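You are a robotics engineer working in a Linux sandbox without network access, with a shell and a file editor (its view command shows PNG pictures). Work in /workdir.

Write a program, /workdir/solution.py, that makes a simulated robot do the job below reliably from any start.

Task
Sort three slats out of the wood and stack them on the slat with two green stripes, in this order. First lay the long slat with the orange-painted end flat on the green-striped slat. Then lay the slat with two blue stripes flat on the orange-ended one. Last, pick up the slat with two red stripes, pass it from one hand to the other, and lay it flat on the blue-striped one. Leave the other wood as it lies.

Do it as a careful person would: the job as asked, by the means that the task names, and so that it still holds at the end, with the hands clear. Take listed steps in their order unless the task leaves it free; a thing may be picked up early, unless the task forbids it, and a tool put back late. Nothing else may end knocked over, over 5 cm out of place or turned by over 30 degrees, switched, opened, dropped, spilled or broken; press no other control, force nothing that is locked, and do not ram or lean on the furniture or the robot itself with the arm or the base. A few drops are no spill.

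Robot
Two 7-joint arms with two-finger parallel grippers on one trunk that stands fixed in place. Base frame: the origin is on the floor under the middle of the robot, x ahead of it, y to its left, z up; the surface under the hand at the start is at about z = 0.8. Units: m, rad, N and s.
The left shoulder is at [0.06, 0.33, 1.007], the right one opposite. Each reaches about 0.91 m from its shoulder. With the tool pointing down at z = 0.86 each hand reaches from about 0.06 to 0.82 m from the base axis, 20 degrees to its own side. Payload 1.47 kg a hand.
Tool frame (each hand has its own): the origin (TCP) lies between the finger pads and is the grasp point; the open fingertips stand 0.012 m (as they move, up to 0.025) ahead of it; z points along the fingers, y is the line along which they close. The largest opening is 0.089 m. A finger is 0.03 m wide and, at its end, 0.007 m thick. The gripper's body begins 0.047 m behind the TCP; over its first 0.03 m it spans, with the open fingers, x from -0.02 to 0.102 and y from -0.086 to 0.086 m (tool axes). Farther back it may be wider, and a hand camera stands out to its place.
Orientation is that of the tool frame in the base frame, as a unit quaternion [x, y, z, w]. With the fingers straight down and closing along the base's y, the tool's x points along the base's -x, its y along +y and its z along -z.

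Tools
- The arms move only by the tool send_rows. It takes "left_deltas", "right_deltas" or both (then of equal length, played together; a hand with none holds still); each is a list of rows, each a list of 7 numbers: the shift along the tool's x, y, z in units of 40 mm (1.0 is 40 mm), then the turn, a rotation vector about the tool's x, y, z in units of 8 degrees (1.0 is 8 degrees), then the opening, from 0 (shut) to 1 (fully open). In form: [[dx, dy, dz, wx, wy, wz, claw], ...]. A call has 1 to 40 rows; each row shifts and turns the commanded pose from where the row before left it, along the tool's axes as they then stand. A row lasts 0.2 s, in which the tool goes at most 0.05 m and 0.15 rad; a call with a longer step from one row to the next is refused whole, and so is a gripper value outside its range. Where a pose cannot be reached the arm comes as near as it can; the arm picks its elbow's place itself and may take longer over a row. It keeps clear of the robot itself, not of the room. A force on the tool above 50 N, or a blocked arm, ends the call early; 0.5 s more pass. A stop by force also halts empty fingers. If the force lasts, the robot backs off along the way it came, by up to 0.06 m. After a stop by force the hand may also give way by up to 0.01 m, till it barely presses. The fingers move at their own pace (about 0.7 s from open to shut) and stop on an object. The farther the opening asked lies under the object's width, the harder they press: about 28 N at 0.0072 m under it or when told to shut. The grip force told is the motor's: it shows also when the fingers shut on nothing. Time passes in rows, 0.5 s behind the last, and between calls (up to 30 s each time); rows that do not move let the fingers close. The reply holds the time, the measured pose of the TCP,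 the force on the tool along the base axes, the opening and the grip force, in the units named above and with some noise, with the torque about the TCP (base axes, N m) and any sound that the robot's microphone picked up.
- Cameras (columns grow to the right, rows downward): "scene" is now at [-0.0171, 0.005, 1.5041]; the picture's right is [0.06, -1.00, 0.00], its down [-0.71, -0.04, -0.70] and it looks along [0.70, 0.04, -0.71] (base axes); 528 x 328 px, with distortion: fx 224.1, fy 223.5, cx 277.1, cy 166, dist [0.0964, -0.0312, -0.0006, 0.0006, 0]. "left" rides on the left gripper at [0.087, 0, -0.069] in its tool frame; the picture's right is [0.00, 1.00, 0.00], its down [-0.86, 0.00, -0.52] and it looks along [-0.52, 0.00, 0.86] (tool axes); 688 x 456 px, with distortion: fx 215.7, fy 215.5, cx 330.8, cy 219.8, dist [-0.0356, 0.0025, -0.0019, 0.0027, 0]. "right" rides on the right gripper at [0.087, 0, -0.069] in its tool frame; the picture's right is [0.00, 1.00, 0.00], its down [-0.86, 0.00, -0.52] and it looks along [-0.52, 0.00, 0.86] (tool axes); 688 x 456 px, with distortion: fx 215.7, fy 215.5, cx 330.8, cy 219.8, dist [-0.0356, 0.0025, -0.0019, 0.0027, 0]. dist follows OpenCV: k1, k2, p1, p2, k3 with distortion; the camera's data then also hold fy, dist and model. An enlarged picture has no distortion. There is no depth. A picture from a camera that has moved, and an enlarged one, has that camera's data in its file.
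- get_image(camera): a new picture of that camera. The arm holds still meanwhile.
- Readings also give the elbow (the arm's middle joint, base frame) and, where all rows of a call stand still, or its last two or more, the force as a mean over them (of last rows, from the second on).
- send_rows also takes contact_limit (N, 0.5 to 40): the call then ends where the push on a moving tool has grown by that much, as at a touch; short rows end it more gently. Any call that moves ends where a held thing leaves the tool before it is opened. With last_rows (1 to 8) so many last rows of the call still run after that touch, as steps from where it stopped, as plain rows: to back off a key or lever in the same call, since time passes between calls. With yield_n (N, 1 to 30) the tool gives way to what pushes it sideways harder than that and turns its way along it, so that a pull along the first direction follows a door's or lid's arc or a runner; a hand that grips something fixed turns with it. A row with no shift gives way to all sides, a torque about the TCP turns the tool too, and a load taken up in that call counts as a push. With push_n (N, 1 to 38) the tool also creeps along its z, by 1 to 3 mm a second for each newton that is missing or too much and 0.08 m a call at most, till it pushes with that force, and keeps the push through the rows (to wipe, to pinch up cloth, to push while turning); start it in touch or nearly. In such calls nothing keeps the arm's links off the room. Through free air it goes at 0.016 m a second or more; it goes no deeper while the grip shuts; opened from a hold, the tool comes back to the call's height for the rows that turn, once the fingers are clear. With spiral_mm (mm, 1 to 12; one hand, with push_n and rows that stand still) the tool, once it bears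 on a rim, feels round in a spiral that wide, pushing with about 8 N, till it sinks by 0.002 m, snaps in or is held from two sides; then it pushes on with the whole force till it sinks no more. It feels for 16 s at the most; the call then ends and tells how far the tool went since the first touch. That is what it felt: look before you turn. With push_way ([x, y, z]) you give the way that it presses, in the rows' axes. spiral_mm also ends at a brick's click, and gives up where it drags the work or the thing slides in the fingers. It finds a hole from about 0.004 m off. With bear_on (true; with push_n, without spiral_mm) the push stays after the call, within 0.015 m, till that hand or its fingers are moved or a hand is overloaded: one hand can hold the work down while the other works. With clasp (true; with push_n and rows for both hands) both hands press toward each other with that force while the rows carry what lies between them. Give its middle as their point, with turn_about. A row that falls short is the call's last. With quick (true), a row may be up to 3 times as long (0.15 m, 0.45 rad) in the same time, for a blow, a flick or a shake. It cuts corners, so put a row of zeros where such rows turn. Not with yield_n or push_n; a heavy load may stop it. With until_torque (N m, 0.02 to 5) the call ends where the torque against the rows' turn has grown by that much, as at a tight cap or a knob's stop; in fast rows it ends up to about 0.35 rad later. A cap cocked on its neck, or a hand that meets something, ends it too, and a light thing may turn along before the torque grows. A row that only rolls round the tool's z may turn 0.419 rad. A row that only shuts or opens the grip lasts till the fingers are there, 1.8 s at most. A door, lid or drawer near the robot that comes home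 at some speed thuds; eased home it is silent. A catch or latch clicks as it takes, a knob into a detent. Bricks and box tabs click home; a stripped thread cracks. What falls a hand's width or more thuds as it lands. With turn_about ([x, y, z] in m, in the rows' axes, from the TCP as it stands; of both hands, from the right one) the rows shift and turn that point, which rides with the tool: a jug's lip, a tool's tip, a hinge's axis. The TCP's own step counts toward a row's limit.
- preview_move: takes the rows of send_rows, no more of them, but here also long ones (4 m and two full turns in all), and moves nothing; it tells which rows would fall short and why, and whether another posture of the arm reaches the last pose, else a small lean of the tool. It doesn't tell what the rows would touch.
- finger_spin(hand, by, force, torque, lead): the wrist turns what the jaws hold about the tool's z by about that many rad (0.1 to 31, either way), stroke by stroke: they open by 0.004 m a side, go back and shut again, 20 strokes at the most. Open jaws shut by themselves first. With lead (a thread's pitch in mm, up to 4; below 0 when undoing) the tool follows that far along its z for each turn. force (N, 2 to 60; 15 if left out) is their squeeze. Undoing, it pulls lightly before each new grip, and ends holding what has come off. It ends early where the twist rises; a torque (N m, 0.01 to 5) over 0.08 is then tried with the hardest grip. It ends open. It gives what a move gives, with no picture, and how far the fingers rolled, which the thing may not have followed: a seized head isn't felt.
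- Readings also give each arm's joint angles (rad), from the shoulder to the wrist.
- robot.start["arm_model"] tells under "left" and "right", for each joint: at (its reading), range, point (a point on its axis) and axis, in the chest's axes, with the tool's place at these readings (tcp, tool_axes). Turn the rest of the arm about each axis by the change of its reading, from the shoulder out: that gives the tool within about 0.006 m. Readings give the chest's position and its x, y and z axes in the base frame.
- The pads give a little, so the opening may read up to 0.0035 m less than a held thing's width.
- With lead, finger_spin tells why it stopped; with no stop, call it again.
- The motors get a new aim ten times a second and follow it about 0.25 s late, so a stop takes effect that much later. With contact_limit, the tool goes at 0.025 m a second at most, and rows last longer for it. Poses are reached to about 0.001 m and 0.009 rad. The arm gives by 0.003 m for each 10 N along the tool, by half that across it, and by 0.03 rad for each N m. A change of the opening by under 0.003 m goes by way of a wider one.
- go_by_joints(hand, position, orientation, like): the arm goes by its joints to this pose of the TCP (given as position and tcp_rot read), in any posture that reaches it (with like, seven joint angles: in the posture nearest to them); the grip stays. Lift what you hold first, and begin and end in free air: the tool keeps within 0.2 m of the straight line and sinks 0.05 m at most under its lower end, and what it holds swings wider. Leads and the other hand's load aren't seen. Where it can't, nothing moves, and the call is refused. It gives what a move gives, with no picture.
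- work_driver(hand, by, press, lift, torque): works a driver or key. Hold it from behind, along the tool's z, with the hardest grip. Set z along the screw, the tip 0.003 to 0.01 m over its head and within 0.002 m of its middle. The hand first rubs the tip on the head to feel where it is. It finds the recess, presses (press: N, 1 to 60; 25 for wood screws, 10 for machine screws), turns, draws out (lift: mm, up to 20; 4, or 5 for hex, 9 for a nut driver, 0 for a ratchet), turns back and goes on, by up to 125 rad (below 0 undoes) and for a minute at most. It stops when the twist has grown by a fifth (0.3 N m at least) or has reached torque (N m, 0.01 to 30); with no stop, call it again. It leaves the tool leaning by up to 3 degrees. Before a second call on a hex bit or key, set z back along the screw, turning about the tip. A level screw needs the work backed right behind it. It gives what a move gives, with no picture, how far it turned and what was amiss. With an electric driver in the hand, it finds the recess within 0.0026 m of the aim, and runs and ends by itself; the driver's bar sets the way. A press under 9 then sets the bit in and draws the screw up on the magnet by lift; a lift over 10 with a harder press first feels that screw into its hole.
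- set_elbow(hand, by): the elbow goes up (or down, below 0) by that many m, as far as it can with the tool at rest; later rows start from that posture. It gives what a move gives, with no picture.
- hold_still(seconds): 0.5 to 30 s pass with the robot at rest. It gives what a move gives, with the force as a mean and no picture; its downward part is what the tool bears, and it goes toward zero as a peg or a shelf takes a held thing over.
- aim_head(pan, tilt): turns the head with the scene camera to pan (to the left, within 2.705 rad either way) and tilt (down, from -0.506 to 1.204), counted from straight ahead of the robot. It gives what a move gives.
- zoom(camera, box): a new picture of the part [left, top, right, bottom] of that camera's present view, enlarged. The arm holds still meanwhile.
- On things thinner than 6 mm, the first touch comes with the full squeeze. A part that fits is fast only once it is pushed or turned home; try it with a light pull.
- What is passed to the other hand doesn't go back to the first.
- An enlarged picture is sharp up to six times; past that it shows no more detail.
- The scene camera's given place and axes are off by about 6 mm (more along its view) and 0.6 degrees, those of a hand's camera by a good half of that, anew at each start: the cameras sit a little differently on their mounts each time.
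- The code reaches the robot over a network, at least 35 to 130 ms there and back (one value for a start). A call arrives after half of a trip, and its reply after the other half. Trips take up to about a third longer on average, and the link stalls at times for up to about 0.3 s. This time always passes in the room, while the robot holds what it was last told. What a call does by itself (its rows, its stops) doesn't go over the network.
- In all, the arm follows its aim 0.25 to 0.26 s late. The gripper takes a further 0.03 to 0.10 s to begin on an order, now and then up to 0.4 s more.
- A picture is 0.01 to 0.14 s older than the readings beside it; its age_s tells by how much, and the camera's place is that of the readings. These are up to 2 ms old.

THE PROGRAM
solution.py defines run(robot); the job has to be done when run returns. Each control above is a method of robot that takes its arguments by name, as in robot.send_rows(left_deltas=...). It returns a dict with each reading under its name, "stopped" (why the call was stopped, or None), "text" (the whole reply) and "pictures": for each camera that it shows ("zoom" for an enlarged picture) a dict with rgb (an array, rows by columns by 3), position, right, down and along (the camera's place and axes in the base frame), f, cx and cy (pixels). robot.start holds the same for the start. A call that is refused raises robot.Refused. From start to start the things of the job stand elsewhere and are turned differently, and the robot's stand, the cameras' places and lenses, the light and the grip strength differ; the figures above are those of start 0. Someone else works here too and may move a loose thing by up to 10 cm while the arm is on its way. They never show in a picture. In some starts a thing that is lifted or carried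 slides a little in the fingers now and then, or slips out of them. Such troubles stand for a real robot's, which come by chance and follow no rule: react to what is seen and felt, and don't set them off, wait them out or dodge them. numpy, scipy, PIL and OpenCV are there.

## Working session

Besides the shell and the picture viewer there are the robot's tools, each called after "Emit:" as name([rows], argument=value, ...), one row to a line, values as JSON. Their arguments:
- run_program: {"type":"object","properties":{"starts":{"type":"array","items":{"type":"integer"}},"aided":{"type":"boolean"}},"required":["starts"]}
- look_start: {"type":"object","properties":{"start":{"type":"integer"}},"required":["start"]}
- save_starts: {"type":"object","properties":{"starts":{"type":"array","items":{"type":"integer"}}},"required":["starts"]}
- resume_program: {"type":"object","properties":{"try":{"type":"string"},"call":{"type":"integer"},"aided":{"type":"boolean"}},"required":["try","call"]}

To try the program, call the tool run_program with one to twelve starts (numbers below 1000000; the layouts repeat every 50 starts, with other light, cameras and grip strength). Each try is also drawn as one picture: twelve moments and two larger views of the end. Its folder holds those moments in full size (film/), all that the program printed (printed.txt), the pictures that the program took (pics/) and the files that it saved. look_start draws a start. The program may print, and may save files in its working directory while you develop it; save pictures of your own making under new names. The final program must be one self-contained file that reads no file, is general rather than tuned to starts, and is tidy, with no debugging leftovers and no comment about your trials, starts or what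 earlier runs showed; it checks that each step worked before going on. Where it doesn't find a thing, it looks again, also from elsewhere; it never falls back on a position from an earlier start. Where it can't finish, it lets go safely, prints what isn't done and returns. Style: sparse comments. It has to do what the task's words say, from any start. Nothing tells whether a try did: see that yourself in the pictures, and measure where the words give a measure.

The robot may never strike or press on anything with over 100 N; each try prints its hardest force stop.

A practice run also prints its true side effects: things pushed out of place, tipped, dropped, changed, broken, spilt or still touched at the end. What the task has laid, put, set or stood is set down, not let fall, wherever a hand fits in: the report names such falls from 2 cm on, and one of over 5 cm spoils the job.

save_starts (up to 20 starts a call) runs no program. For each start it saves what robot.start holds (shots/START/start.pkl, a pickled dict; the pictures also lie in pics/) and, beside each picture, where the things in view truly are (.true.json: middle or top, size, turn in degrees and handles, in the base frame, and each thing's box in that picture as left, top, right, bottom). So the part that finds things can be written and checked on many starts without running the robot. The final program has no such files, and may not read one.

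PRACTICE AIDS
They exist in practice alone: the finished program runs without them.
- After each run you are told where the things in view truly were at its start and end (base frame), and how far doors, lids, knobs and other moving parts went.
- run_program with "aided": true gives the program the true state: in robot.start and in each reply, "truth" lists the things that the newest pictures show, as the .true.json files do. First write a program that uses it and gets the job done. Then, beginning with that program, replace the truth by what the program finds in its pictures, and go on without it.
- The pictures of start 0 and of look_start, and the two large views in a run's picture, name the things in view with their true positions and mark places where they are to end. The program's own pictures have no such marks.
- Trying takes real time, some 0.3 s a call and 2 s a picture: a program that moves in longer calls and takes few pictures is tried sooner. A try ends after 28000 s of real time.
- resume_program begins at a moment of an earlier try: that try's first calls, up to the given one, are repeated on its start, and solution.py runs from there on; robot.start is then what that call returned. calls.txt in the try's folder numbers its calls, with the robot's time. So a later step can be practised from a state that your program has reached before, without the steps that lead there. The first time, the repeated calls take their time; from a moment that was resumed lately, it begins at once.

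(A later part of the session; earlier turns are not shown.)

View /workdir/runs/009_start7/film.png

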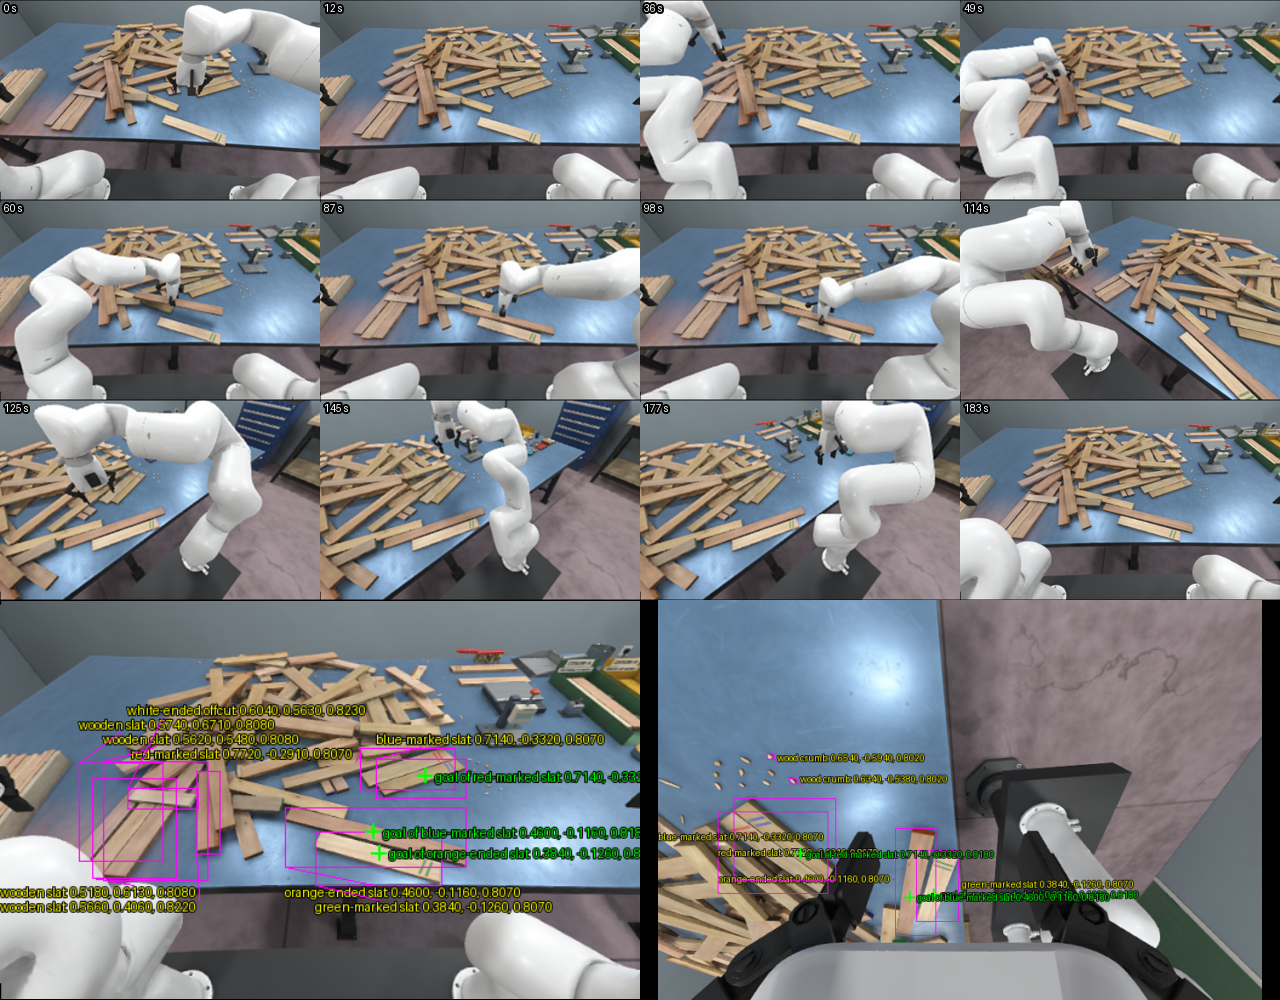

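```bash
cd /workdir && cat build.sh && wc -l src/*.py && cat src/a_head.py src/b_vision.py
```

```text
cat src/a_head.py src/b_vision.py src/c_robot.py src/d_job.py > prog.py
if [ "$1" = dev ]; then cat prog.py src/z_dev.py $2 > solution.py; else cp prog.py solution.py; fi
python3 -c "import prog"
   87 src/a_head.py
  266 src/b_vision.py
  262 src/c_robot.py
  536 src/d_job.py
   46 src/z_dev.py
 1197 total
"""Stack the orange-ended, blue-striped and red-striped slats on the green-striped one."""
from dataclasses import dataclass, replace
from itertools import product

import cv2
import numpy as np
from scipy.optimize import least_squares
from scipy.spatial.transform import Rotation

TABLE = 0.8
THICK = 0.015
OPEN = 0.089
UP = np.array([0.0, 0.0, 1.0])
TOOL_DOWN = np.diag([-1.0, 1.0, -1.0])


@dataclass(frozen=True)
class Slat:
    name: str
    length: float
    width: float
    mark_at: float  # distance of the mark from the middle


GREEN = Slat("green-striped slat", 0.360, 0.060, 0.140)
ORANGE = Slat("orange-ended slat", 0.553, 0.055, 0.280)
BLUE = Slat("blue-striped slat", 0.350, 0.057, 0.124)
RED = Slat("red-striped slat", 0.378, 0.073, 0.140)


@dataclass(frozen=True)
class Pose:
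    """A frame. A slat's lies in the middle of its top face, with x toward the mark."""
    p: np.ndarray
    R: np.ndarray

    def __matmul__(self, other):
        return Pose(self.p + self.R @ other.p, self.R @ other.R)

    def inverse(self):
        return Pose(-self.R.T @ self.p, self.R.T)

    def shifted(self, by):
        return Pose(self.p + by, self.R)

    def local(self, x=0.0, y=0.0, z=0.0, turn=(0.0, 0.0, 0.0)):
        return self @ Pose(np.array([x, y, z], float), rotation(turn))

    @property
    def yaw(self):
        return np.arctan2(self.R[1, 0], self.R[0, 0])

    @property
    def tilt(self):
        return np.arccos(min(1.0, abs(self.R[2, 2])))


def rotation(vector):
    return Rotation.from_rotvec(np.asarray(vector, float)).as_matrix()


def level(p, yaw):
    return Pose(np.asarray(p, float), rotation(UP * yaw))


def wrap(angle):
    return (angle + np.pi) % (2 * np.pi) - np.pi


def unit(v):
    return v / max(np.linalg.norm(v), 1e-9)


def flat(v):
    return v * [1.0, 1.0, 0.0]


def span(limit, step):
    n = int(round(limit / step))
    return np.arange(-n, n + 1) * step


def tip_ahead(opening):
    """How far the fingertips stand ahead of the TCP; their links swing forward as they shut."""
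    return np.sqrt(0.055 ** 2 - (0.0355 - (OPEN - opening) / 2) ** 2) - 0.030


# ---------------------------------------------------------------- vision

@dataclass(frozen=True)
class Fit:
    pose: Pose
    sides: float  # share of the worse long edge that was found
    ends: int
    mark: float
    score: float

    @property
    def marked(self):
        return self.mark > 0.5

    def shows(self, slat, expected=False):
        """Whether this is the slat. The orange paint is often out of sight; then its length has to tell."""
        if self.marked:
            return self.sides >= (0.45 if expected else 0.6) and self.ends >= 1
        return slat is ORANGE and self.sides >= (0.55 if expected else 0.75) and self.ends == 2


def box_mean(image, columns, rows):
    return cv2.blur(image, (int(columns) | 1, int(rows) | 1))


class View:
    """One picture, undistorted and in log colours, with the robot's parts (point clouds) masked out."""

    def __init__(self, picture, shift=0.0, parts=()):
        rgb = picture["rgb"].astype(np.float32)
        K = np.array([[picture["f"], 0, picture["cx"]],
                      [0, picture.get("fy", picture["f"]), picture["cy"]], [0, 0, 1.0]])
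        seen = np.ones(rgb.shape[:2], np.float32)
        if picture.get("dist") is not None:
            pad, raw = 25, K.copy()
            K[:2, 2] += pad
            size = (rgb.shape[1] + 2 * pad, rgb.shape[0] + 2 * pad)
            maps = cv2.initUndistortRectifyMap(raw, np.array(picture["dist"], float), None, K, size, cv2.CV_32FC1)
            rgb = cv2.remap(rgb, *maps, cv2.INTER_CUBIC, borderMode=cv2.BORDER_REPLICATE).clip(0, 255)
            seen = cv2.remap(seen, *maps, cv2.INTER_NEAREST)
        self.position = np.array(picture["position"], float) + shift
        self.M = K @ np.array([picture["right"], picture["down"], picture["along"]], float)
        self.f = K[0, 0]
        for part in parts:
            outline = self.project(part).clip(-1e4, 1e4)
            cv2.fillConvexPoly(seen, cv2.convexHull(outline.round().astype(np.int32)), 0)
        self.seen = cv2.erode(seen, np.ones((5, 5)), borderValue=0)
        self.log = np.log(rgb + 12)
        self.colours = self._colours()

    def _colours(self):
        """Masks of wood and of each paint, judged against the usual wood colour in this picture."""
        log = cv2.GaussianBlur(self.log, (0, 0), 0.6)
        warm = (log[..., 0] - log[..., 2] > 0.12) & (log.mean(2) > 4.7) & (self.seen > 0)
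        wood = np.median(log[warm], axis=0) if warm.sum() > 200 else np.log([200, 180, 155])
        r, g, b = np.moveaxis(log - wood, 2, 0)
        masks = {"wood": b - r < 0.32,
                 GREEN: (g - r > 0.16) & (g - b > 0.06),
                 BLUE: (b - r > 0.35) & (r + b - 2 * g > 0.2) & (b > -0.35),
                 RED: (r - g > 0.27) & (g - b < 0.2) & (r > -0.6),
                 ORANGE: (r - g > 0.33) & (g - b > 0.4)}
        return {key: mask.astype(np.float32) * self.seen for key, mask in masks.items()}

    def project(self, points):
        q = (points - self.position) @ self.M.T
        return q[..., :2] / np.maximum(q[..., 2:], 1e-3)

    def ray(self, pixel):
        return np.linalg.solve(self.M, [pixel[0], pixel[1], 1.0])

    def sample(self, image, centre, du, dv, nu, nv):
        """The image on the grid centre + i * du + j * dv, |i| <= nu, |j| <= nv, with rows along j."""
        H = self.M @ np.column_stack([du, dv, centre - nu * du - nv * dv - self.position])
        return cv2.warpPerspective(image, H, (2 * nu + 1, 2 * nv + 1),
                                   flags=cv2.INTER_LINEAR | cv2.WARP_INVERSE_MAP)

    def marks(self, slat):
        """Pixels of the biggest patches of this slat's paint that have wood around them."""
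        paint = self.colours[slat]
        reach = max(3, int(0.02 * self.f / np.linalg.norm(self.position[2] - TABLE) / 1.3))
        joined = cv2.dilate(paint, np.ones((reach, reach))).astype(np.uint8)
        count, labels = cv2.connectedComponents(joined)
        found = []
        for label in range(1, count):
            region = labels == label
            rows, columns = np.nonzero(region & (paint > 0))
            if len(rows) < 10:
                continue
            pixel = np.array([columns.mean(), rows.mean()])
            ray = self.ray(pixel)
            if ray[2] > -0.1:
                continue
            depth = (TABLE + THICK - self.position[2]) / ray[2]
            area = len(rows) * (depth / self.f) ** 2
            if 5e-5 < area < 2e-3 and self.colours["wood"][region & (paint == 0)].mean() > 0.5:
                found.append((area, pixel))
        return [pixel for _, pixel in sorted(found, key=lambda item: -item[0])[:6]]

    def find(self, slat):
        """Fits of the slat that begin at a patch of its paint, the best first."""
        fits = []
        for pixel in self.marks(slat):
            ray = self.ray(pixel)
            guesses = []
            for height, yaw in product(TABLE + THICK * np.arange(1, 7), np.arange(0, 2 * np.pi, 0.01 / slat.length)):
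                mark = self.position + ray * (height - self.position[2]) / ray[2]
                guess = level(mark, yaw).local(x=-slat.mark_at)
                facing = slat is not ORANGE or ray @ guess.R[:, 0] < 0
                spine = self.sample(self.colours["wood"], guess.p, guess.R[:, 0] * slat.length / 40, UP, 16, 0)
                if facing and spine.mean() > 0.6:
                    guesses.append(guess)
            if guesses:
                fits.append(self._best(slat, guesses, 0.016, 0.010))
        return sorted((fit for fit in fits if fit.marked), key=lambda fit: -fit.score)

    def track(self, slat, pose, along, across, turn=0.0, rise=0.0, pitch=0.0, rolls=(0.0,), fixed=""):
        """The best fit within these distances and angles of the pose."""
        distance, sight = np.linalg.norm(self.position - pose.p), unit(self.position - pose.p)
        guesses = []
        for dz, yaw, nod, roll in product(span(rise, 0.025 * distance), span(turn, 0.008 / slat.length),
                                          span(pitch, 0.05), rolls):
            turned = Pose(pose.p + sight * dz / max(sight[2], 0.3), rotation(UP * yaw) @ pose.R)
            guesses.append(turned.local(turn=(0, nod, 0)).local(turn=(roll, 0, 0)))
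        return self._best(slat, guesses, along, across, fixed)

    def clutter(self, slat, pose, cell, nu, nv):
        """Maps, in the slat's plane and axes, of the rims of other wood and of what is out of sight."""
        grid = (pose.p, pose.R[:, 0] * cell, pose.R[:, 1] * cell, nu, nv)
        log = cv2.GaussianBlur(self.sample(self.log, *grid), (0, 0), 0.7)
        seen = cv2.erode(self.sample(self.seen, *grid), np.ones((7, 7))) > 0.5
        warmth = log[..., 0] - log[..., 2]
        own = np.median(warmth[nv - 8:nv + 8, nu - 40:nu + 40])
        slope = np.hypot(cv2.Sobel(log, cv2.CV_32F, 1, 0, ksize=1), cv2.Sobel(log, cv2.CV_32F, 0, 1, ksize=1)).max(2)
        # The lamp's glare on the table can be as warm as wood, but has no sharp rim.
        rims = cv2.dilate(((slope > 0.2) & seen).astype(np.uint8), np.ones((9, 9))) * (warmth > own - 0.28) * seen
        eye = pose.R.T @ (self.position - pose.p)
        top = np.array(list(product((-1, 1), repeat=2))) * [slat.length / 2 + 0.004, slat.width / 2 + 0.004]
        corners = np.vstack([top, top + (eye[:2] - top) * THICK / (eye[2] + THICK)]) / cell + [nu, nv]
        cv2.fillConvexPoly(rims, cv2.convexHull(corners.round().astype(np.int32)), 0)
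        return rims.astype(np.float32), (~seen).astype(np.float32)

    def _best(self, slat, guesses, along, across, fixed=""):
        layers = np.dstack([self.seen, self.colours["wood"], self.colours[slat]])
        ranked = sorted((self._match(slat, layers, guess, along, across) for guess in guesses),
                        key=lambda match: -match[0])
        fits, tried = [], []
        for _, pose in ranked[:60]:
            if len(tried) < 5 and all(np.linalg.norm(pose.p - other.p) > 0.008 or abs(wrap(pose.yaw - other.yaw)) > 0.04
                                      for other in tried):
                tried.append(pose)
                pose, sides, ends = self._refine(slat, pose, fixed)
                score = self._match(slat, layers, pose, 0, 0)[0] + 0.3 * sides + 0.1 * ends - 0.5 * pose.tilt
                fits.append(Fit(pose, sides, ends, self._mark(slat, pose), score))
        return max(fits, key=lambda fit: fit.score)

    def _match(self, slat, layers, pose, along, across):
        """Slide the slat's outline over the plane of the pose; gives the best score and its place."""
        a, b = int(slat.length / 0.004), int(slat.width / 0.004)
        du, dv = pose.R[:, 0] * slat.length / (2 * a), pose.R[:, 1] * slat.width / (2 * b)
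        ru, rv = int(along / 0.002), int(across / 0.002)
        nu, nv = a + ru + 14, b + rv + 3
        log = self.sample(self.log, pose.p, du, dv, nu, nv)
        seen, wood, paint = cv2.split(self.sample(layers, pose.p, du, dv, nu, nv))
        seen = cv2.erode(seen, np.ones((3, 3)))

        def edges(dx, dy, columns, rows):
            step = box_mean(cv2.Sobel(log, cv2.CV_32F, dx, dy, ksize=1), columns, rows)
            energy = cv2.transform(step * step, np.full((1, 3), 1 / 3))
            return energy / (energy + 0.08 ** 2) * seen

        def at(image, i=0, j=0):
            return image[nv + j - rv:nv + j + rv + 1, nu + i - ru:nu + i + ru + 1]

        lengthwise, unseen = edges(0, 1, 11, 1), 1 - seen
        sides = box_mean(lengthwise + 0.45 * unseen, 2 * a, 1)
        ends = box_mean(edges(1, 0, 1, 7) + 0.45 * unseen, 1, 2 * b - 4)
        flaws = box_mean(2 * lengthwise + 1.5 * (seen - wood - paint).clip(0) + 0.15 * unseen, 2 * a - 4, 2 * b - 6)
        mark = (box_mean(paint, 19, 2 * b) / 0.15).clip(0, 1)
        score = (0.5 * (at(sides, j=b) + at(sides, j=-b)) + 0.25 * (at(ends, a) + at(ends, -a))
                 - at(flaws) + 0.4 * at(mark, round(slat.mark_at / np.linalg.norm(du))))
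        score = score - 1e-4 * (np.abs(np.arange(-ru, ru + 1)) + np.abs(np.arange(-rv, rv + 1))[:, None])
        j, i = np.unravel_index(score.argmax(), score.shape)
        return float(score[j, i]), pose.shifted((i - ru) * du + (j - rv) * dv)

    def _edge_points(self, slat, pose, window):
        """For each visible piece of the outline: its edge, its middle, and the nearby image edge if any."""
        half = np.array([slat.length, slat.width]) / 2
        height = abs((self.position - pose.p) @ pose.R[:, 2])
        pieces = []
        for axis, sign in product((1, 0), (-1, 1)):
            count = int(slat.length / np.clip(0.13 * height, 0.01, 0.028)) if axis else 2
            run, out = pose.R[:, 1 - axis], pose.R[:, axis] * sign
            size = 2 * (half[1 - axis] - 0.004) / count
            for k in range(count):
                spot = np.zeros(3)
                spot[axis], spot[1 - axis] = sign * half[axis], (k - (count - 1) / 2) * size
                centre = pose.p + pose.R @ spot
                if (self.M @ (centre - self.position))[2] < 0.02:
                    continue
                start, ahead, aside = self.project(np.array([centre, centre + run * 1e-3, centre + out * 1e-3]))
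                (x, y), (dx, dy) = unit(ahead - start), aside - start
                pixel = 1e-3 / max(abs(x * dy - y * dx), 0.05)
                step, n = pixel / 3, int(3 * max(window / pixel, 1.5)) + 3
                grid = (centre, run * size / 16, out * step, 8, n)
                if self.sample(self.seen, *grid).min() < 0.5:
                    continue
                profile = self.sample(self.log, *grid).mean(1)
                strength = np.sqrt(((profile[6:] - profile[:-6]) ** 2).mean(1))
                offsets = np.arange(3 - n, n - 2)
                peak = (strength * np.exp(-0.5 * (offsets / (n - 3)) ** 2)).argmax()
                near = slice(max(0, peak - 2), peak + 3)
                peak = near.start + strength[near].argmax()
                point = None
                if strength[peak] > 0.035 and 0 < peak < len(offsets) - 1:
                    left, top, right = strength[peak - 1:peak + 2]
                    offset = offsets[peak] + np.clip(0.5 * (right - left) / max(2 * top - left - right, 1e-6), -1, 1)
                    point = centre + out * step * offset
                pieces.append((axis, sign, spot, point, pixel))
        return pieces

    def _refine(self, slat, start, fixed):
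        stiffness = 1 / np.array([0.02, 0.02, 0.015, 0.02, 0.04, 0.1])
        stiffness[["xyzrpw".index(letter) for letter in fixed]] *= 300
        change, pose = np.zeros(6), start
        for window in (0.005, 0.003, 0.002):
            hits = [piece for piece in self._edge_points(slat, pose, window) if piece[3] is not None]
            if len(hits) < 5:
                break
            spots = np.array([piece[2] for piece in hits])
            runs = np.eye(3)[[1 - piece[0] for piece in hits]]
            rays = np.array([unit(piece[3] - self.position) for piece in hits])

            def misses(values):
                trial = start.local(*values[:3], turn=values[3:])
                normals = np.cross(trial.p + spots @ trial.R.T - self.position, runs @ trial.R.T)
                pixels = self.f * (normals * rays).sum(1) / np.linalg.norm(normals, axis=1) / 0.6
                return np.r_[np.sign(pixels) * np.sqrt(np.log1p(pixels ** 2)), values * stiffness]

            change = least_squares(misses, change, x_scale=[1, 1, 1, 5, 5, 5], max_nfev=15).x
            pose = start.local(*change[:3], turn=change[3:])
        shares = {}
        for axis, sign, spot, point, pixel in self._edge_points(slat, pose, 0.002):
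            close = point is not None and np.linalg.norm(point - pose.p - pose.R @ spot) < max(0.0012, pixel)
            shares.setdefault((axis, sign), []).append(close)
        sides = min(sum(shares.get((1, sign), [])) / max(4, len(shares.get((1, sign), []))) for sign in (-1, 1))
        return pose, sides, sum(any(shares.get((0, sign), [])) for sign in (-1, 1))

    def _mark(self, slat, pose):
        """How clearly the slat's own mark shows on this pose: a painted end face, or two stripes."""
        paint, across = self.colours[slat], pose.R[:, 1] * slat.width / 28
        if slat is ORANGE:
            face = pose.local(x=slat.length / 2, z=-THICK / 2)
            if (self.position - face.p) @ pose.R[:, 0] < 0.05:
                return 0.0
            return float(self.sample(paint, face.p, pose.R[:, 2] * 0.001, across, 5, 10).mean())
        middle, best = pose.local(x=slat.mark_at).p, 0.0
        for slant in span(0.4, 0.2):
            slanted = across + pose.R[:, 0] * slant * slat.width / 28
            profile = self.sample(paint, middle, pose.R[:, 0] * 0.001, slanted, 36, 8).mean(0)
            for gap in range(14, 24, 2):
                for i in range(10, len(profile) - gap - 10):
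                    bare = (profile[i - 10] + profile[i + gap // 2] + profile[i + gap + 10]) / 3
                    best = max(best, min(profile[i], profile[i + gap]) - bare)
        return float(best)
```

```bash
cd /workdir && cat src/c_robot.py src/z_dev.py
```

```text
# ---------------------------------------------------------------- robot

class Setback(Exception):
    """A step did not work; the job goes on after a fresh look."""


class Failure(Exception):
    """The job cannot be finished."""


def tool_axes(yaw, lean=(0.0, 0.0, 0.0)):
    return rotation(lean) @ rotation(UP * yaw) @ TOOL_DOWN


def yaw_and_lean(R):
    axis = np.cross(-UP, R[:, 2])
    lean = unit(axis) * np.arctan2(np.linalg.norm(axis), -R[2, 2])
    return Pose(np.zeros(3), rotation(-lean) @ R @ TOOL_DOWN).yaw, lean


@dataclass(frozen=True)
class Grip:
    """How a hand sits on a slat."""
    slat: Slat
    flip: float    # 0 or pi: which way round
    outset: float  # of the fingertips from the slat's middle, toward the hand's camera
    lean: float    # about the closing line; above 0 it raises the camera
    depth: float   # of the fingertips under the top face

    def tool(self, pose):
        tips = pose.local(turn=UP * self.flip) @ Pose(np.array([-self.outset, 0, -self.depth]), TOOL_DOWN)
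        return tips.local(turn=(0, self.lean, 0)).local(z=-tip_ahead(self.slat.width))

    def slat_pose(self, tool):
        return tool @ self.tool(level(np.zeros(3), 0)).inverse()

    def measured(self, tool, pose):
        tips = pose.local(turn=UP * self.flip).inverse() @ tool.local(z=tip_ahead(self.slat.width))
        return replace(self, outset=-tips.p[0], depth=-tips.p[2], lean=np.arctan2(-tips.R[0, 2], -tips.R[2, 2]))


class Rig:
    """The robot, its latest readings and its head camera."""

    def __init__(self, robot):
        self.robot = robot
        self.readings = dict(robot.start)
        self.left, self.right = Arm(self, "left"), Arm(self, "right")
        self.arms = (self.left, self.right)
        self.pan, self.overview, self.scene_shift = None, None, np.zeros(3)

    def call(self, control, **arguments):
        try:
            reply = getattr(self.robot, control)(**arguments)
        except self.robot.Refused as refusal:
            raise Setback(f"{control} was refused: {refusal}") from None
        self.readings.update(reply)
        return reply

    def aim(self, pan):
        if pan != self.pan:
            self.call("aim_head", pan=pan, tilt=0.85)
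            self.overview = self.call("get_image", camera="scene")["pictures"]["scene"]
            self.pan = pan

    def scene(self, spot, radius=0.42):
        """An enlarged view of the table round this spot."""
        camera = self.overview
        x, y, depth = np.array([camera["right"], camera["down"], camera["along"]]) @ (spot - camera["position"])
        size = np.array(camera["rgb"].shape[1::-1], float)
        half = size / 2 * min(1.0, 2 * radius * camera["f"] / depth / size[0])
        middle = np.clip(np.array([camera["cx"], camera["cy"]]) + camera["f"] * np.array([x, y]) / depth, half, size - half)
        box = [int(value) for value in np.r_[middle - half, middle + half]]
        picture = self.call("zoom", camera="scene", box=box)["pictures"]["zoom"]
        return View(picture, self.scene_shift, [part for arm in self.arms for part in arm.links()])


class Arm:
    REACH = 0.642   # from the shoulder to the wrist's middle
    CRUISE = 0.97   # least height of an empty hand on its way

    def __init__(self, rig, side):
        start = rig.readings
        self.rig, self.side, self.sign = rig, side, 1 if side == "left" else -1
        self.shoulder = np.add(start["chest position"], start["arm_model"][side]["point"][0])
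        self.camera = self.tool.R.T @ (start["pictures"][side]["position"] - self.tool.p)
        self.camera_shift = None
        self.claw, self.grip, self.parked = 1.0, None, False

    def read(self, name):
        return self.rig.readings[f"{self.side}_{name}"]

    @property
    def tool(self):
        return Pose(np.array(self.read("position"), float), Rotation.from_quat(self.read("tcp_rot")).as_matrix())

    @property
    def load(self):
        return self.grip.slat_pose(self.tool)

    def pinches(self, slat):
        return -0.005 < self.read("opening") - slat.width < 0.004

    def links(self):
        tool = self.tool
        ball = np.array([unit(np.array(v, float)) for v in product((-1, 0, 1), repeat=3)])
        wrist, elbow = tool.local(z=-0.23).p, np.array(self.read("elbow"))
        bars = [(tool.local(y=-0.045).p, tool.local(y=0.045).p, 0.024),
                (tool.local(z=-0.05).p, wrist, 0.05), (wrist, elbow, 0.08), (elbow, self.shoulder, 0.08)]
        return [np.vstack([a + ball * radius, b + ball * radius]) for a, b, radius in bars]

    def look(self):
        picture = self.rig.call("get_image", camera=self.side)["pictures"][self.side]
        tool, half, tip = self.tool, self.read("opening") / 2, tip_ahead(self.read("opening"))
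        parts = [[(x, y, z) for x, z in ((0.033, -0.047), (-0.1, -0.047), (0.033, -0.075)) for y in (-0.1, 0.1)]]
        for side, rings in product((-1, 1), ([(0.0, 0.010, tip), (0.0, 0.018, tip - 0.045)],
                                             [(0.0, 0.024, tip - 0.035), (-0.02, 0.034, -0.05)])):
            parts.append([(x, side * (half + y), z) for x in (-0.017, 0.017) for *ys, z in rings for y in ys])
        shift = 0.0 if self.camera_shift is None else tool.R @ self.camera_shift
        return View(picture, shift, [tool.p + np.array(part) @ tool.R.T for part in parts])

    def stretch(self, pose):
        flange = pose.local(z=-0.247).p - self.shoulder
        along = flange @ pose.R[:, 2]
        return np.hypot(along, np.linalg.norm(flange - along * pose.R[:, 2]) - 0.076)

    def reaches(self, pose, rise=0.0):
        return self.stretch(pose.shifted(UP * rise)) < self.REACH

    def pulled_in(self, pose):
        for _ in range(100):
            if self.reaches(pose):
                break
            pose = pose.shifted(0.004 * unit(flat(self.shoulder - pose.p)))
        return pose

    def _easy_yaw(self, p):
        """The yaw at which the wrist's last joint is in the middle of its range."""
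        return np.arctan2(p[1] - self.shoulder[1], p[0] - self.shoulder[0]) - np.pi

    def _unwound_yaw(self, pose=None):
        if pose is None:
            pose, roll = self.tool, self.sign * self.read("joint angles")[6]
        else:
            roll = 0.0
        middle = self._easy_yaw(pose.p) + roll
        return middle + wrap(yaw_and_lean(pose.R)[0] - middle)

    def effort(self, pose, start=None):
        """A cost for turning the hand to this pose, high near the end of the wrist's range."""
        yaw = self._unwound_yaw(pose)
        return 0.1 * abs(yaw - self._unwound_yaw(start)) + 1.5 * max(0.0, abs(yaw - self._easy_yaw(pose.p)) - 2.65)

    def rows(self, poses, step):
        rows, last, yaw0 = [], self.tool, self._unwound_yaw()
        for pose in poses:
            yaw1, lean0, lean1 = self._unwound_yaw(pose), yaw_and_lean(last.R)[1], yaw_and_lean(pose.R)[1]
            short_way = yaw0 + wrap(yaw1 - yaw0)
            if abs(short_way - self._easy_yaw(pose.p)) < np.pi + 0.3 and abs(short_way - yaw0) < 1.0:
                yaw1 = short_way
            turn = np.hypot(yaw1 - yaw0, np.linalg.norm(lean1 - lean0))
            count = int(max(np.linalg.norm(pose.p - last.p) / step, turn / (0.1 if self.grip else 0.135))) + 1
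            shift, R = (pose.p - last.p) / count, last.R
            for share in np.arange(1, count + 1) / count:
                after = tool_axes(yaw0 + (yaw1 - yaw0) * share, lean0 + (lean1 - lean0) * share)
                twist = Rotation.from_matrix(R.T @ after).as_rotvec()
                rows.append(np.r_[R.T @ shift / 0.04, twist / np.radians(8), self.claw].tolist())
                R = after
            last, yaw0 = pose, yaw1
        return rows

    def send(self, rows, **options):
        """Plays rows; gives True where a wanted touch ended them."""
        self.parked = False
        stopped = None
        while rows and not stopped:
            stopped = self.rig.call("send_rows", **{f"{self.side}_deltas": rows[:40]}, **options)["stopped"]
            rows = rows[40:]
            for arm in self.rig.arms:
                arm.check_load(stopped)
        if stopped and "contact_limit" not in options:
            raise Setback(f"the {self.side} arm was stopped: {stopped}")
        return bool(stopped)

    def check_load(self, stopped):
        if self.grip is None:
            return
        if stopped and "left the tool" in stopped:
            self.rig.call("hold_still", seconds=0.8)
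        if self.read("opening") < self.grip.slat.width - 0.008:
            fallen, slat, self.grip = self.load, self.grip.slat, None
            raise Dropped(slat, fallen, self)

    def move(self, *poses, step=0.04, **options):
        return self.send(self.rows(poses, step), **options)

    def settle(self, *poses, step=0.03):
        """Moves, and corrects what the long way has left over."""
        self.move(*poses, step=step)
        for _ in range(2):
            if np.linalg.norm(self.tool.p - poses[-1].p) > 0.003:
                self.move(poses[-1], step=0.01)
        if np.linalg.norm(self.tool.p - poses[-1].p) > 0.007:
            raise Setback(f"the {self.side} hand did not get to its place")

    def feel(self, pose, limit=3.0, step=0.002):
        return self.move(pose, step=step, contact_limit=limit)

    def travel(self, pose):
        def raised(low, height):
            return self.pulled_in(low.shifted(UP * max(0.0, height - low.p[2])))

        way = [raised(self.tool, self.CRUISE)] if self.tool.p[2] < self.CRUISE - 0.01 else []
        self.move(*way, raised(pose, self.CRUISE), self.pulled_in(pose))
        if self.swivel() > 0.35:
            self.rig.call("set_elbow", hand=self.side, by=0.15)

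    def swivel(self):
        """How far the elbow has drifted sideways round the line from shoulder to wrist."""
        line = unit(self.tool.local(z=-0.247).p - self.shoulder)
        out = np.array(self.read("elbow")) - self.shoulder
        return np.arccos(np.clip(unit(np.cross(line, out)) @ unit(np.cross(line, UP)), -1, 1))

    def set_claw(self, claw):
        self.claw = claw
        self.send([[0, 0, 0, 0, 0, 0, claw]])

    def release(self):
        self.grip = None
        self.set_claw(1.0)

    def park(self):
        if not self.parked:
            self.claw = 1.0
            spot = self.shoulder + [0.24, 0.27 * self.sign, 0.07]
            self.travel(Pose(spot, tool_axes(self._easy_yaw(spot) + 0.8 * self.sign)))
            self.parked = True

    def viewpoint(self, slat, pose, angle=0.26):
        """A pose from which the hand camera sees the whole slat across its picture."""
        sight = np.array([-np.sin(angle), 0, np.cos(angle)]) * (0.14 + 0.34 * slat.length)
        outward = unit(flat(pose.p - self.shoulder))
        options = []
        for side, lean in product((-1, 1), np.arange(0, 0.8, 0.1)):
            R = tool_axes(pose.yaw + side * np.pi / 2, np.cross(outward, UP) * lean)
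            view = Pose(pose.p - R @ (sight + self.camera), R)
            beyond = max(0.0, self.stretch(view) - self.REACH + 0.01)
            options.append((lean + self.effort(view) + 40 * beyond + 20 * max(0.0, 0.95 - view.p[2]), view))
        view = cheapest(options)
        return view.shifted(UP * max(0.0, 0.95 - view.p[2]))


class Dropped(Setback):
    def __init__(self, slat, pose, arm):
        super().__init__(f"the {slat.name} slipped out of the {arm.side} hand")
        self.slat, self.pose = slat, pose


def cheapest(options):
    return min(options, key=lambda option: option[0])[1]




# ---- development logging
import pickle as _pk, time as _time
_log=open('log.txt','w')
def _L(*a): _log.write(' '.join(str(x) for x in a)+'\n'); _log.flush()
_print=print
def print(*a): _L('>>',*a); _print(*a)
def _ps(P): return '%s yaw %.1f pitch %.1f roll %.1f'%(np.round(P.p,4),np.degrees(P.yaw),np.degrees(np.arcsin(P.R[2,0])),np.degrees(np.arcsin(P.R[2,1])))
_T={}; _n=[0]
_call=Rig.call
def _c(self,control,**k):
    _n[0]+=1
    r=_call(self,control,**k)
    h='left' if 'left_deltas' in k else 'right'
    if control=='send_rows':
        st=(r['stopped'] or '').replace('the force on the tool changed by as much as was asked','touch')[:70]
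        _L('  #%d'%_n[0],h,r['time_s'],len(k[h+'_deltas']),r[h+'_position'],'F',r[h+'_ft_force'],'op',r[h+'_opening'],'q',np.round(r[h+'_joint angles'],1).tolist(),st,[ (a,r[a]) for a in r if 'sound' in a or 'heard' in a] or '')
    elif control=='set_elbow':
        a=getattr(self,k['hand']); _L('  #%d'%_n[0],control,r['time_s'],r[a.side+'_position'],'q',np.round(r[a.side+'_joint angles'],1).tolist(),'swivel %.2f'%a.swivel(),r['stopped'] or '')
    else: _L('  #%d'%_n[0],control,k.get('camera',''))
    for t in r.get('truth') or []:
        for s in ORDER:
            if t['name'].replace('marked','striped')==s.name:
                key=(t['centre'],t['yaw'],t['tilt'])
                o=_T.get(s)
                if o is None or np.abs(np.subtract(o[0],key[0])).max()>.0015 or abs(o[1]-key[1])>1 or abs(o[2]-key[2])>1: _L('      T',s.name[:6],*key,t['foot_top_z']); _T[s]=key
    return r
Rig.call=_c
def _wrap(cls,name,show):
    f=getattr(cls,name); static=isinstance(cls.__dict__[name],staticmethod)
    def g(*a,**k):
        r=f(*a,**k); _L(name,show(a,r)); return r
    setattr(cls,name,staticmethod(g) if static else g)
def _gs(g): return None if g is None else 'flip %.0f outset %.4f lean %.3f depth %.4f'%(g.flip,g.outset,g.lean,g.depth)
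_wrap(View,'_best',lambda a,f:'%s n%d %s sides %.2f ends %d mark %.2f sc %.2f'%(a[1].name[:6],len(a[2]),_ps(f.pose),f.sides,f.ends,f.mark,f.score))
_wrap(Job,'gauge',lambda a,r:(r,_gs(a[0].grip)))
_wrap(Job,'choose_grip',lambda a,r:_gs(r))
_wrap(Job,'plan_slide',lambda a,r:np.round(r,3))
_wrap(Job,'grasp',lambda a,r:(r,_gs(a[1].grip)))
_wrap(Job,'confirm',lambda a,r:r)
_wrap(Job,'check_base',lambda a,r:_ps(a[0].where[a[1]]))
_wrap(Job,'verify',lambda a,r:_ps(a[0].where[a[1]]))
_wrap(Job,'align_camera',lambda a,r:a[0].camera_shift)
_wrap(Job,'align_scene',lambda a,r:a[0].rig.scene_shift.round(4))
_wrap(Job,'set_down',lambda a,r:_ps(r))
```

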